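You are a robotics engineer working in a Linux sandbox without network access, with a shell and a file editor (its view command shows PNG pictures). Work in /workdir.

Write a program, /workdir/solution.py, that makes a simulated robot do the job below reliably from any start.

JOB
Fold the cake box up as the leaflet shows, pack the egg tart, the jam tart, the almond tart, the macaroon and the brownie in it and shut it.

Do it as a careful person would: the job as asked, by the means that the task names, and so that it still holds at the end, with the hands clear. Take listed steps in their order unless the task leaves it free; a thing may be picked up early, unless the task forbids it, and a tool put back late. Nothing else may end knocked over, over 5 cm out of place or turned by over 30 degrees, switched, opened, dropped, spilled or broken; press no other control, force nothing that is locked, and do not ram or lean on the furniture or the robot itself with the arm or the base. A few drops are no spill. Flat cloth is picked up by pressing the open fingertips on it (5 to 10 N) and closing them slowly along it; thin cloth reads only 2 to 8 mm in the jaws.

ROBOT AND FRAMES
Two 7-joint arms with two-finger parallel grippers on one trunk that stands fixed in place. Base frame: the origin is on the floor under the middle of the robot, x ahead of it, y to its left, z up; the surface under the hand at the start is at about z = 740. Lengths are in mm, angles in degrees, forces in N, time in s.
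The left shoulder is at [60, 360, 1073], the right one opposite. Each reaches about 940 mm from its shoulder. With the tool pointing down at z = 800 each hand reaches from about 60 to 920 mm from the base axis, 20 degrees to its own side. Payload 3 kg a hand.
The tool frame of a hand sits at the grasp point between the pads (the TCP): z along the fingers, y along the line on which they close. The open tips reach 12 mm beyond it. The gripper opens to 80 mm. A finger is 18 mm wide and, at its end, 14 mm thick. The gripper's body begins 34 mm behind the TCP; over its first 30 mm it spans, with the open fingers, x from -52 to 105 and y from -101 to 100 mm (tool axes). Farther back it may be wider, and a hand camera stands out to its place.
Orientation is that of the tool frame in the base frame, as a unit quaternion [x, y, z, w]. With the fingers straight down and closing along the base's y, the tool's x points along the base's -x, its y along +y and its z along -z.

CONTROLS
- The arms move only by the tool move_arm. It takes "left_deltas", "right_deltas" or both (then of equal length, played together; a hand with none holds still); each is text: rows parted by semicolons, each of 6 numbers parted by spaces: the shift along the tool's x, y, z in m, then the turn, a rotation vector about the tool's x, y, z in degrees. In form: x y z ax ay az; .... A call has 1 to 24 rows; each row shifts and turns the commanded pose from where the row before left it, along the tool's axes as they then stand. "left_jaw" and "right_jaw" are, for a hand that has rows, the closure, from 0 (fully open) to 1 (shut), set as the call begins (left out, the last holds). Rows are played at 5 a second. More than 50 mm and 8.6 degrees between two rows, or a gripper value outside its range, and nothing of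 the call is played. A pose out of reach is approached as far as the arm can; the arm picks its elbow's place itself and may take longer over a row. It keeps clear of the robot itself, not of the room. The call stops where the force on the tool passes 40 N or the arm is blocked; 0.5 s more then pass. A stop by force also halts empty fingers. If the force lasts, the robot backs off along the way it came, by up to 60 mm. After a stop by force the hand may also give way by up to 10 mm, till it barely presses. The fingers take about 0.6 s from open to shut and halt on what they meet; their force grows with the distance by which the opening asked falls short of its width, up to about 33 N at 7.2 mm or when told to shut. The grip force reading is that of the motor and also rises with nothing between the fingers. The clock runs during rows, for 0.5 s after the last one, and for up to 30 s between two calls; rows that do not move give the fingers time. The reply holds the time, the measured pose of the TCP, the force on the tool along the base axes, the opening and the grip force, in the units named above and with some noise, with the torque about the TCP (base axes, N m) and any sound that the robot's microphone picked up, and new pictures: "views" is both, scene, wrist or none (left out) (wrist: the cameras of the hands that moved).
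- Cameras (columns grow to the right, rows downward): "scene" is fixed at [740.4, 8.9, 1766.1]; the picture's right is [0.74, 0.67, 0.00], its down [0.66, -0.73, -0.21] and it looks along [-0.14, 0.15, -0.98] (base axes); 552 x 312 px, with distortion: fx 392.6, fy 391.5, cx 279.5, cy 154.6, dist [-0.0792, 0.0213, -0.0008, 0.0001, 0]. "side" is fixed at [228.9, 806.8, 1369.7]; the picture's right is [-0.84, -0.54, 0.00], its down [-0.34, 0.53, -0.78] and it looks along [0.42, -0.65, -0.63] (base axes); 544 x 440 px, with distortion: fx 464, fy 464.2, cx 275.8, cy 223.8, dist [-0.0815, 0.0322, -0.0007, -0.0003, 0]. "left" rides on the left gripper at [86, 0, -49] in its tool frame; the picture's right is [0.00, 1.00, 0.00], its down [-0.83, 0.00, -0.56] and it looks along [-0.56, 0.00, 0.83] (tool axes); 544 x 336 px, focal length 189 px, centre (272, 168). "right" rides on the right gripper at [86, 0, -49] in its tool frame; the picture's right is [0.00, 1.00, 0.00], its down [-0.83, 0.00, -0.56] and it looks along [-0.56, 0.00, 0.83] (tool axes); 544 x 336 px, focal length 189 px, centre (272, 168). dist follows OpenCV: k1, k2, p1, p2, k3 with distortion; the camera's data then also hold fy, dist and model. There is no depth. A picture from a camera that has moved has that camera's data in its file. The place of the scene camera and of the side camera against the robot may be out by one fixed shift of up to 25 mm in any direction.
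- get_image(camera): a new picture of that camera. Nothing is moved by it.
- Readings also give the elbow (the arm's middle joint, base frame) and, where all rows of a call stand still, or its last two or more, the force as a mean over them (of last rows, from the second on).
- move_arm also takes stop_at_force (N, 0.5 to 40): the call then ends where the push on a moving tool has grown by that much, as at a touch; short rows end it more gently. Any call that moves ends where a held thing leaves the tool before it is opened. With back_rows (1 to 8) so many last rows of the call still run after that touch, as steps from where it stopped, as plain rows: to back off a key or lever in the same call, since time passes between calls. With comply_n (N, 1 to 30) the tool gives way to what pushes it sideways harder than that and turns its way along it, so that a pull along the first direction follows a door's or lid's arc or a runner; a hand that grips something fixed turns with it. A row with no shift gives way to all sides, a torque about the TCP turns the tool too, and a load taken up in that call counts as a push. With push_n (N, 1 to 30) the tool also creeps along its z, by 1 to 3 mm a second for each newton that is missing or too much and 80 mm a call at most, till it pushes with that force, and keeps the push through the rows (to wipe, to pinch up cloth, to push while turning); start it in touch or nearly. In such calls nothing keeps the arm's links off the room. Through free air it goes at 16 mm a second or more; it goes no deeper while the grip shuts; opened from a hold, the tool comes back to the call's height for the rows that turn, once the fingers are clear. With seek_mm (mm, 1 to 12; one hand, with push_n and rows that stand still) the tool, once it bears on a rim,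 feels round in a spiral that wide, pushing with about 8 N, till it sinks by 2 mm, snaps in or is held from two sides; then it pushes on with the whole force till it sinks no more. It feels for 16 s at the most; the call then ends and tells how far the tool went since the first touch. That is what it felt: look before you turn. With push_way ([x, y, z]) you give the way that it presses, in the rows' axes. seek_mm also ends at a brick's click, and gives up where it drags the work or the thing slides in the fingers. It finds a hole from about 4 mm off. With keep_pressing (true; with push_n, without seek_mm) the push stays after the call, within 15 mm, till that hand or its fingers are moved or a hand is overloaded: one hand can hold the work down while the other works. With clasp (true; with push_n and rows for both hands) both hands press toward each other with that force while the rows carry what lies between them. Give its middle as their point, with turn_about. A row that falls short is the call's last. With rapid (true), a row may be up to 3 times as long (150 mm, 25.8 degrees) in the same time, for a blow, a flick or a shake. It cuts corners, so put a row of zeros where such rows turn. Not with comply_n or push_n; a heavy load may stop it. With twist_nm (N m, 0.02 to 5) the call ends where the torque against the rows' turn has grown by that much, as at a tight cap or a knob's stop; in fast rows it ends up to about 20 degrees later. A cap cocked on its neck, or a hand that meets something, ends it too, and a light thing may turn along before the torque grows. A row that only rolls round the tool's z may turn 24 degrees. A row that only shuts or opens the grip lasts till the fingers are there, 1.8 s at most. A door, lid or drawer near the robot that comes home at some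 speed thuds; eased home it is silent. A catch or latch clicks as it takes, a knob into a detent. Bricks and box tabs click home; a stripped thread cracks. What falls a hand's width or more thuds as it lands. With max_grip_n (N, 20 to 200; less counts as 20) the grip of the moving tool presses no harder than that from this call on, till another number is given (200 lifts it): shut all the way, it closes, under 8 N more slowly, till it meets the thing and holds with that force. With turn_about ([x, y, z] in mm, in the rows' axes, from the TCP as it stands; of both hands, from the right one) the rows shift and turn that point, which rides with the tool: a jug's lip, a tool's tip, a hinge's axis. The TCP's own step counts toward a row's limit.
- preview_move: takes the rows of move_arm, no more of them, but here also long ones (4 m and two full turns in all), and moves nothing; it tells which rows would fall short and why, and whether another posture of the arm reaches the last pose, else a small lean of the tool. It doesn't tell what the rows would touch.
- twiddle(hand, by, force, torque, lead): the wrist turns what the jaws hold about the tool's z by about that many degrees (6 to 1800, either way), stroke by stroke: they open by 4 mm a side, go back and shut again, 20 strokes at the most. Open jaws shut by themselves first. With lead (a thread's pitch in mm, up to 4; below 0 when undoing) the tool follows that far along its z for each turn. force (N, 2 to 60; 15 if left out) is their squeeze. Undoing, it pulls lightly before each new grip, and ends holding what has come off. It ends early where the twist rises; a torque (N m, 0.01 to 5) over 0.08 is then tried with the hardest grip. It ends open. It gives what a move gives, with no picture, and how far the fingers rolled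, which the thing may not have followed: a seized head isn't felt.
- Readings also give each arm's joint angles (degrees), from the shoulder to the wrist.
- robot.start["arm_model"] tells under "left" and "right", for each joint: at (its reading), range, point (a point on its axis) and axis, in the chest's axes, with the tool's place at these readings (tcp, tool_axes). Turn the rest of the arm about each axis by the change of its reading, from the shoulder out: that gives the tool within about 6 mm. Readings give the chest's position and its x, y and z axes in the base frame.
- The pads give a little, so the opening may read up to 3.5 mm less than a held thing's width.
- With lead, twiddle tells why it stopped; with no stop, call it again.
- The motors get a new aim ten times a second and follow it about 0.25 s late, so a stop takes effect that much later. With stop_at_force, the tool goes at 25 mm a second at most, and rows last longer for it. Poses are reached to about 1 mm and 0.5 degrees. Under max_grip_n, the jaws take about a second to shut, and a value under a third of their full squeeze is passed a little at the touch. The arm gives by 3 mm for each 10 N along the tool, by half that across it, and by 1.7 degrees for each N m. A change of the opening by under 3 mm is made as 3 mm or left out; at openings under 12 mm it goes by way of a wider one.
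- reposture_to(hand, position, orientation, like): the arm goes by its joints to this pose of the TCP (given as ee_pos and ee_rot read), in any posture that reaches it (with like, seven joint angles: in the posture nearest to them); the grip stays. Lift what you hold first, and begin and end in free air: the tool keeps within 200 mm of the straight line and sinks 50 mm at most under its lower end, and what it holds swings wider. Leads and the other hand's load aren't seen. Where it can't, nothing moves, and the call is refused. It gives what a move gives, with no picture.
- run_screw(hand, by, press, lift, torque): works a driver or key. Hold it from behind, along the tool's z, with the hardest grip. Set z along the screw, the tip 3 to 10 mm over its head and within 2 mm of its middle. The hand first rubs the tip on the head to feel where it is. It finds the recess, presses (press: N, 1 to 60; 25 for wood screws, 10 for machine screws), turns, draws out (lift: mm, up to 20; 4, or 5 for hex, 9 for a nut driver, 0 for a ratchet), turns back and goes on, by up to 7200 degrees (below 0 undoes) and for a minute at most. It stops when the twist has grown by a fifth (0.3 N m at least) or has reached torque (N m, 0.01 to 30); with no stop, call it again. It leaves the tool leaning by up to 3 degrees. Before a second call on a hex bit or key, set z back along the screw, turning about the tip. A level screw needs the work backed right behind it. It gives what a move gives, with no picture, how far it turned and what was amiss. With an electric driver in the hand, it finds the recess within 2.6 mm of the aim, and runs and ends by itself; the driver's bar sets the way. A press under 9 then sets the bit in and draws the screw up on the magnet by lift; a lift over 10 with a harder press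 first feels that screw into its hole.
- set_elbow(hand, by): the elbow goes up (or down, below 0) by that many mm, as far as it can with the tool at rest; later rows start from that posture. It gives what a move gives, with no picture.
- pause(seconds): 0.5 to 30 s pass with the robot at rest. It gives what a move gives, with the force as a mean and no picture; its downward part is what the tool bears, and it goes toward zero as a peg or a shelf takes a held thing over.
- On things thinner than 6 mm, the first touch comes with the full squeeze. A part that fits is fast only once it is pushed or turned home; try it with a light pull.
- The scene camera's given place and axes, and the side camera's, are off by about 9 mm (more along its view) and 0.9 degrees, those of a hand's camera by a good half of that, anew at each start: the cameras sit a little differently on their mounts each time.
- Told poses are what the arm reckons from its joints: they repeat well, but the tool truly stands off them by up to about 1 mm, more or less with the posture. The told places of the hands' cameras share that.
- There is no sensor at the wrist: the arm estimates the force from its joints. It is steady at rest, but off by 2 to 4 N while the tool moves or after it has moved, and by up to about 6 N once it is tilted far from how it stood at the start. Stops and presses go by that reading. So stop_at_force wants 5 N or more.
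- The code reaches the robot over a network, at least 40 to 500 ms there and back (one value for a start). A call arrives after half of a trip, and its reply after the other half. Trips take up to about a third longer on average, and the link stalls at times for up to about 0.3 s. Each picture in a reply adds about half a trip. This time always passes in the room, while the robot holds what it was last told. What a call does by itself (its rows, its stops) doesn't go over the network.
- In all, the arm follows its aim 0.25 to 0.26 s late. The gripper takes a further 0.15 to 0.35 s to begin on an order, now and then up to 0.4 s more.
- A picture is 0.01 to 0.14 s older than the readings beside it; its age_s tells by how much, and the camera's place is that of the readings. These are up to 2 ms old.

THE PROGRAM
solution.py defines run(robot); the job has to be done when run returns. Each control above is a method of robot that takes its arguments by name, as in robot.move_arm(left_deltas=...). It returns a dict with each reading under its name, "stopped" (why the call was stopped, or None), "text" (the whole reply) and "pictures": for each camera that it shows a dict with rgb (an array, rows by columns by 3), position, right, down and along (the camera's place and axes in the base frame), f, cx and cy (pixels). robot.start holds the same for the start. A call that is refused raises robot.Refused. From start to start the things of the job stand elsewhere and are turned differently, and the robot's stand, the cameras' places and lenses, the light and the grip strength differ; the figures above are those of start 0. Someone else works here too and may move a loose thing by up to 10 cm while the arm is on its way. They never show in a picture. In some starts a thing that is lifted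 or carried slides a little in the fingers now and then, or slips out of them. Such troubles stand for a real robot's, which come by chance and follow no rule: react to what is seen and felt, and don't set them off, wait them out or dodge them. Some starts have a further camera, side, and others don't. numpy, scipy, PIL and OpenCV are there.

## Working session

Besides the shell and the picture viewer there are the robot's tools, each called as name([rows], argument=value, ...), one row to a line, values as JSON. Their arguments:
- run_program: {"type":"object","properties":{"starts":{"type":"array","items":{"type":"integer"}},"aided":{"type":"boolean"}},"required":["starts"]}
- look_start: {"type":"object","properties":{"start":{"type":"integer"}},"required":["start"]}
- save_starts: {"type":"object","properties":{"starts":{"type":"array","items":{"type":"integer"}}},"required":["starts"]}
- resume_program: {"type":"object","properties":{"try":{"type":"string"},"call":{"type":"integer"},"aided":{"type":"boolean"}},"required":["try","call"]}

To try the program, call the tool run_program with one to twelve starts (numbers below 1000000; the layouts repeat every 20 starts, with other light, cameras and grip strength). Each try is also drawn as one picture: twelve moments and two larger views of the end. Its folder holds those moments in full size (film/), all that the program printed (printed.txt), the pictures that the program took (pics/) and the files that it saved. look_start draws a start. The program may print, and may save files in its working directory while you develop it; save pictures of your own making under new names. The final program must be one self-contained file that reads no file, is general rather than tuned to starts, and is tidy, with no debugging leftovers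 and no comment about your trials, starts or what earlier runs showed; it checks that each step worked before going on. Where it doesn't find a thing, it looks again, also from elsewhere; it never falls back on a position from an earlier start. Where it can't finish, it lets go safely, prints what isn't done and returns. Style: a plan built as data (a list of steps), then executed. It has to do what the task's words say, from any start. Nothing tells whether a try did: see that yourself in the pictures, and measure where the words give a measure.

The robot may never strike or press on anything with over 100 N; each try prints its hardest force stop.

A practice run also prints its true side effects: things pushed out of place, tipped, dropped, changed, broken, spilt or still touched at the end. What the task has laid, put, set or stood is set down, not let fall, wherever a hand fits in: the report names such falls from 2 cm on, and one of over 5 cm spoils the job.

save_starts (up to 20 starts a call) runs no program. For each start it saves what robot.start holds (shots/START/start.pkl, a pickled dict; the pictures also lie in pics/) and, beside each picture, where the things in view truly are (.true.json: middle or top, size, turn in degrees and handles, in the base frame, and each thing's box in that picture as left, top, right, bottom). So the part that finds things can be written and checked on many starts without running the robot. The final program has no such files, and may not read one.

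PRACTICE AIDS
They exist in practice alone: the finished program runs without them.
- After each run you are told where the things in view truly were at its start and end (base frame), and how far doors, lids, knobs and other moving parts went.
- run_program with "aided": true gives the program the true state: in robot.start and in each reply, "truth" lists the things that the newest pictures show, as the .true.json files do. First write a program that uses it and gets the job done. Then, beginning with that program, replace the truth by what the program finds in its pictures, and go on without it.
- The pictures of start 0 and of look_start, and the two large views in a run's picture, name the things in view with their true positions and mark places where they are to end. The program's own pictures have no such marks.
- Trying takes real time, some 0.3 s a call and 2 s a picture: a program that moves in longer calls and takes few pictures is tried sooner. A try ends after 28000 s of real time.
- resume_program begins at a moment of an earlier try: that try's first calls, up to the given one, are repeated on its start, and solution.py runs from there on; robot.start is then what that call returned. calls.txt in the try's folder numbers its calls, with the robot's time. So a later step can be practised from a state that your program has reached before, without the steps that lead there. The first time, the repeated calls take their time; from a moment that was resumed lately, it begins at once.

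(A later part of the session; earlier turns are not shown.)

View /workdir/runs/082_start132/film.png

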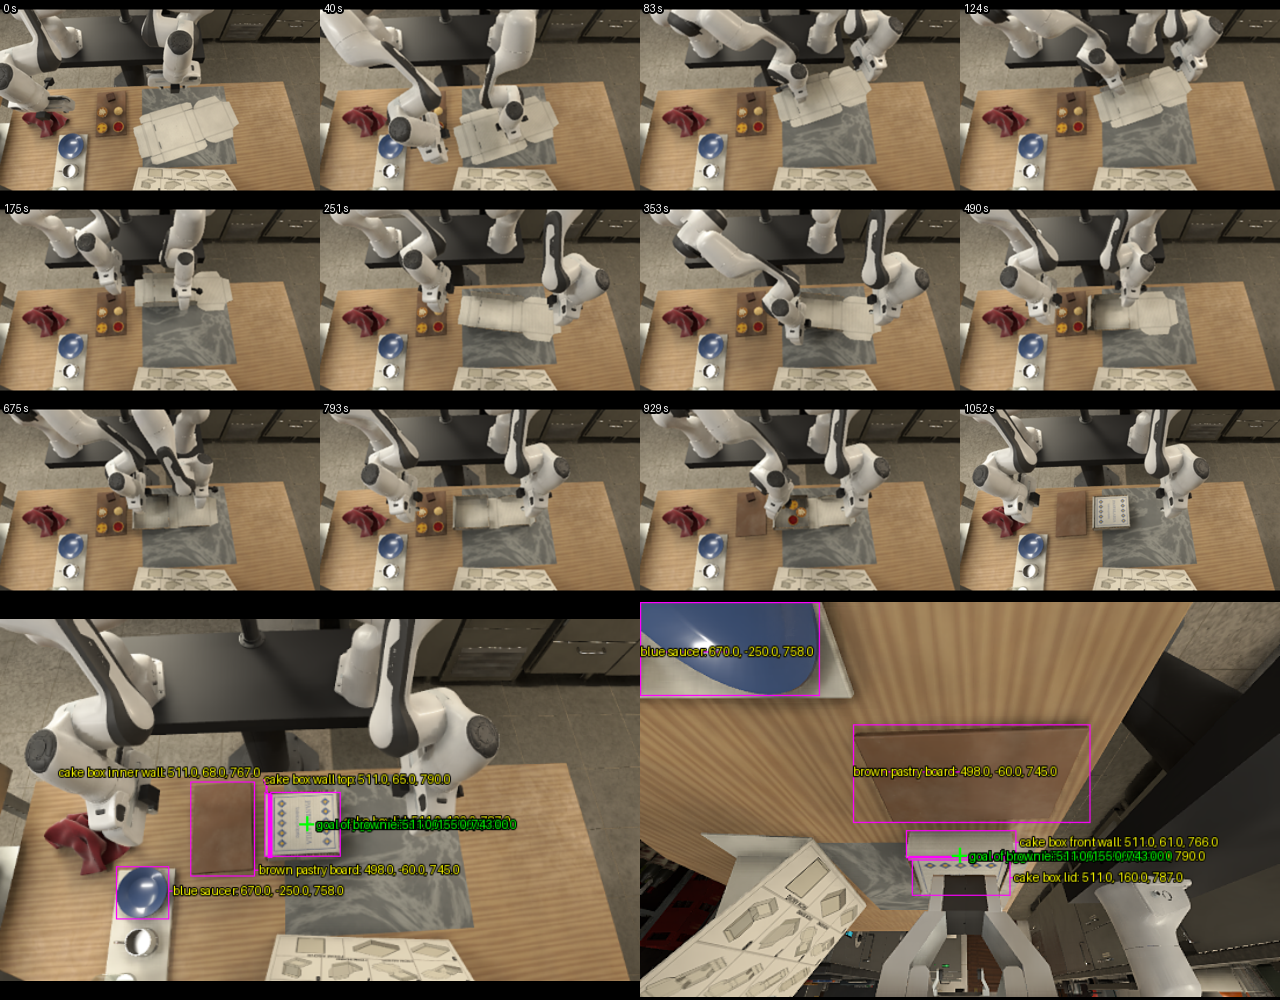

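```bash
cd /workdir; ls runs/082_start132 runs/082_start132/film; for s in 132 143; do echo == $s; grep -n -i "held thing\|stopped" runs/082_start$s/calls.txt | cut -c1-220 | head; done; head -5 runs/082_start132/calls.txt | cut -c1-200; md5sum solution.py runs/082_start132/solution.py
```

```text
runs/082_start132:
calls.txt
film
film.png
pics
printed.txt
solution.py

runs/082_start132/film:
00_0s.png
01_40s.png
02_83s.png
03_124s.png
04_175s.png
05_251s.png
06_353s.png
07_490s.png
08_675s.png
09_793s.png
10_929s.png
11_1052s.png
== 132
== 143
1 0.1 s get_image
2 6.9 s move_arm
3 9.8 s move_arm
4 10.0 s get_image
5 13.4 s move_arm
d3eb74aa5fa67ac5d98142195f377cea  solution.py
d3eb74aa5fa67ac5d98142195f377cea  runs/082_start132/solution.py
```

```bash
cd /workdir && ls runs/082_start132/pics | wc -l; ls runs/082_start132/pics | grep right | grep png | tr '\n' ' '; echo; ls runs/082_start143/pics | grep right | grep png | tr '\n' ' '
python3 - <<'E'
from PIL import Image, ImageDraw
import glob
ds=sorted(glob.glob('/workdir/runs/082_start*'))
W,H=408,252
M=Image.new('RGB',(W*4,H*3))
for i,d in enumerate(ds):
    f=sorted(glob.glob(d+'/pics/*left*.png'))[-1]
    im=Image.open(f).convert('RGB').resize((W,H)); ImageDraw.Draw(im).text((4,4),d[-3:],fill='yellow')
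    M.paste(im,(W*(i%4),H*(i//4)))
M.save('/workdir/tmp/ends.png')
E
```

```text
188
000_right.png 014_right.png 017_right.png 019_right.png 469_right.png 471_right.png 473_right.png 477_right.png 479_right.png 482_right.png 484_right.png 492_right.png 495_right.png 497_right.png 501_right.png 503_right.png 506_right.png 508_right.png 512_right.png 514_right.png 516_right.png 518_right.png 522_right.png 524_right.png 527_right.png 529_right.png 534_right.png 536_right.png 538_right.png 540_right.png 544_right.png 546_right.png 549_right.png 551_right.png 555_right.png 557_right.png 559_right.png 561_right.png 565_right.png 567_right.png 570_right.png 573_right.png 577_right.png 579_right.png 581_right.png 583_right.png 587_right.png 589_right.png 592_right.png 594_right.png 598_right.png 
000_right.png 015_right.png 018_right.png 020_right.png 499_right.png 501_right.png 503_right.png 507_right.png 510_right.png 513_right.png 515_right.png 519_right.png 521_right.png 523_right.png 525_right.png 529_right.png 531_right.png 534_right.png 536_right.png 540_right.png 542_right.png 544_right.png 546_right.png 550_right.png 552_right.png 555_right.png 557_right.png 561_right.png 563_right.png 565_right.png 567_right.png 571_right.png 573_right.png 582_right.png 584_right.png 586_right.png 589_right.png 591_right.png 594_right.png 596_right.png 600_right.png 602_right.png 604_right.png 606_right.png 609_right.png 611_right.png 614_right.png 616_right.png 620_right.png 
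```

View /workdir/tmp/ends.png

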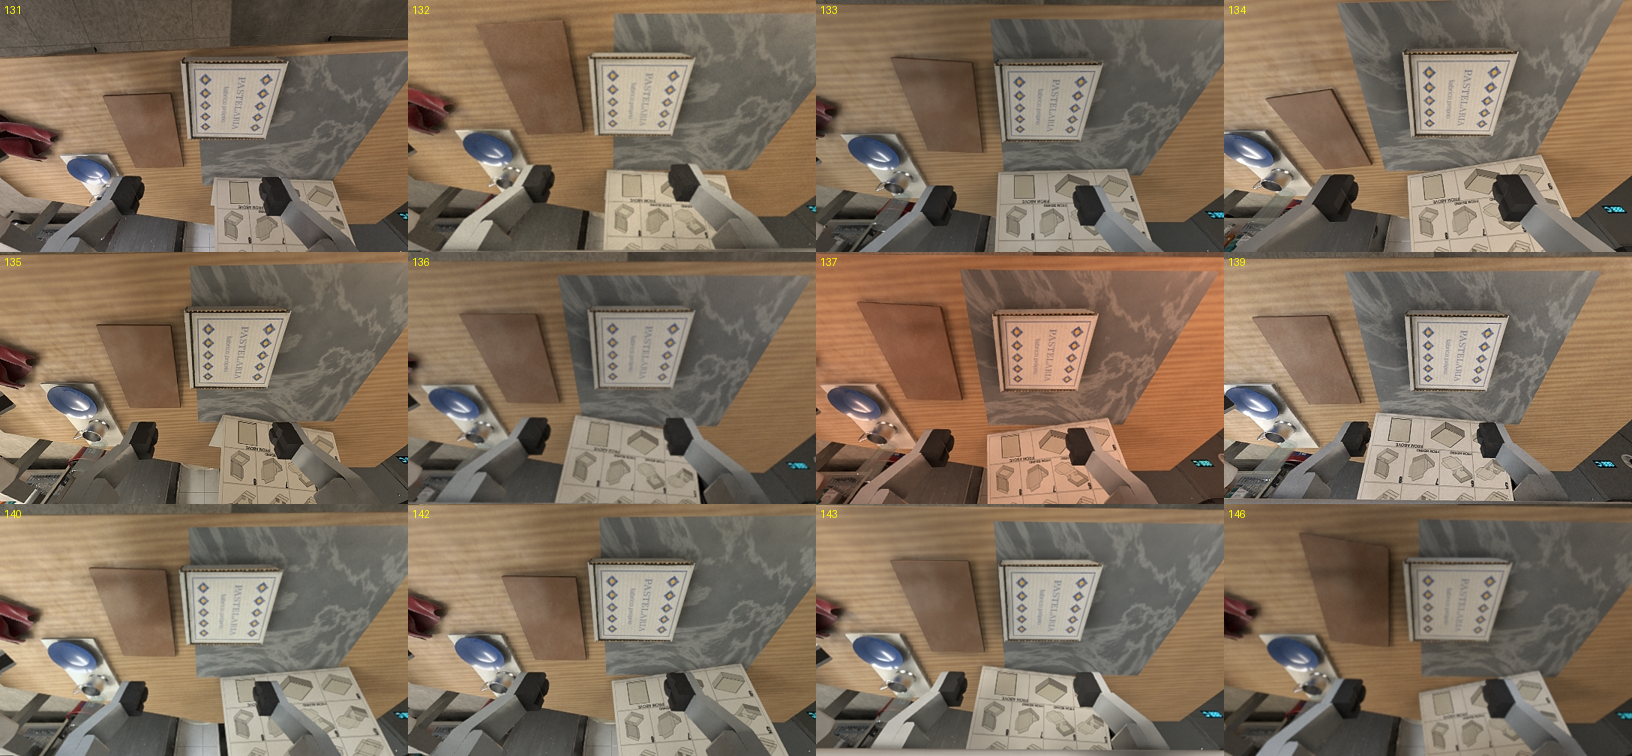

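```bash
cd /workdir && python3 - <<'E'
from PIL import Image, ImageDraw
rows=[('132',[473,477,479,482,484,492]),('143',[565,567,571,573,582,584])]
W,H=408,252
M=Image.new('RGB',(W*3,H*4))
k=0
for s,cs in rows:
    for c in cs:
        im=Image.open(f'/workdir/runs/082_start{s}/pics/{c}_right.png').convert('RGB').resize((W,H)); ImageDraw.Draw(im).text((4,4),f'{s}:{c}',fill='yellow')
        M.paste(im,(W*(k%3),H*(k//3))); k+=1
M.save('/workdir/tmp/slips.png')
E
```

```text
(no output)
```

View /workdir/tmp/slips.png

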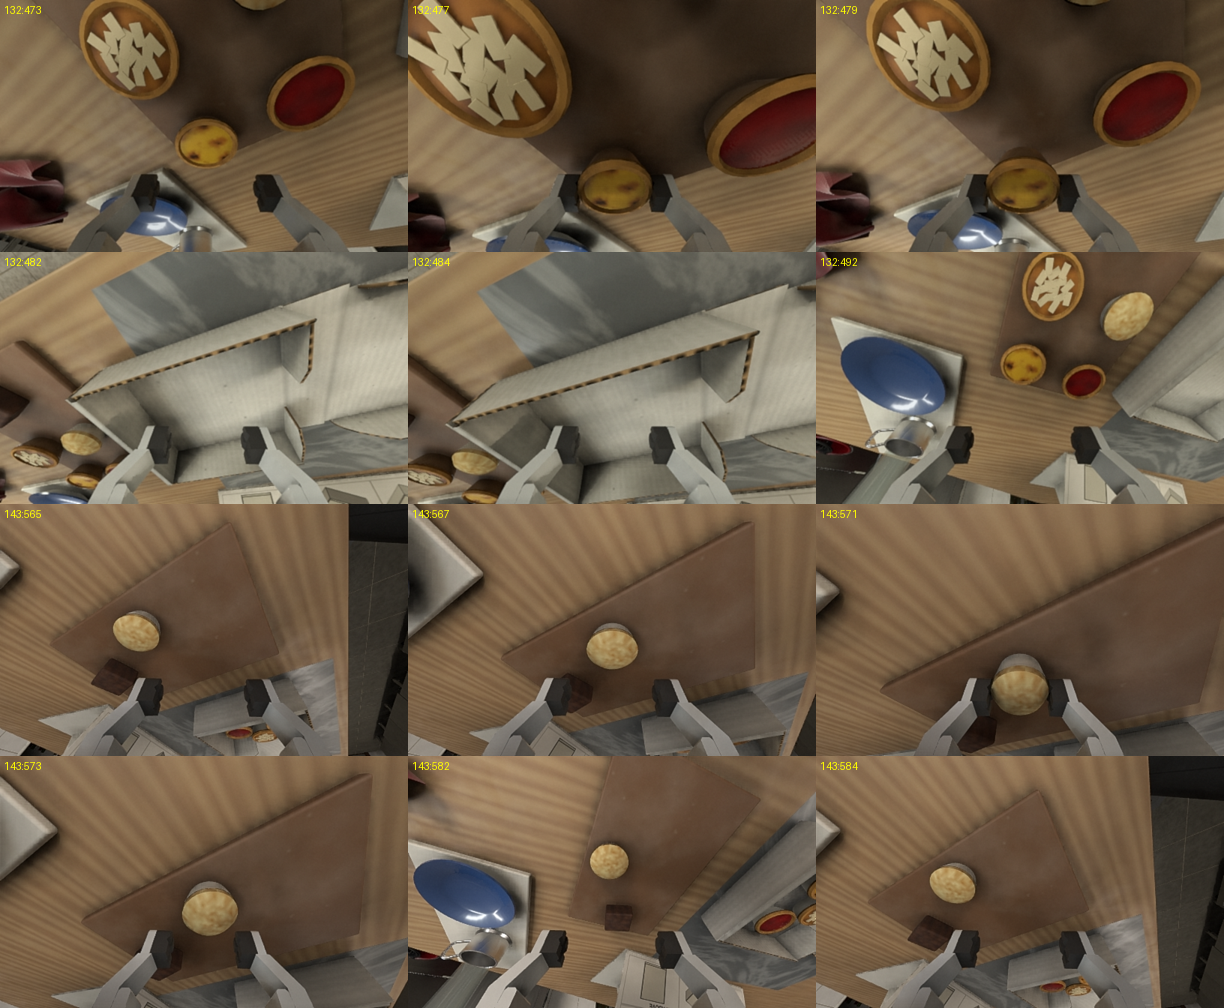

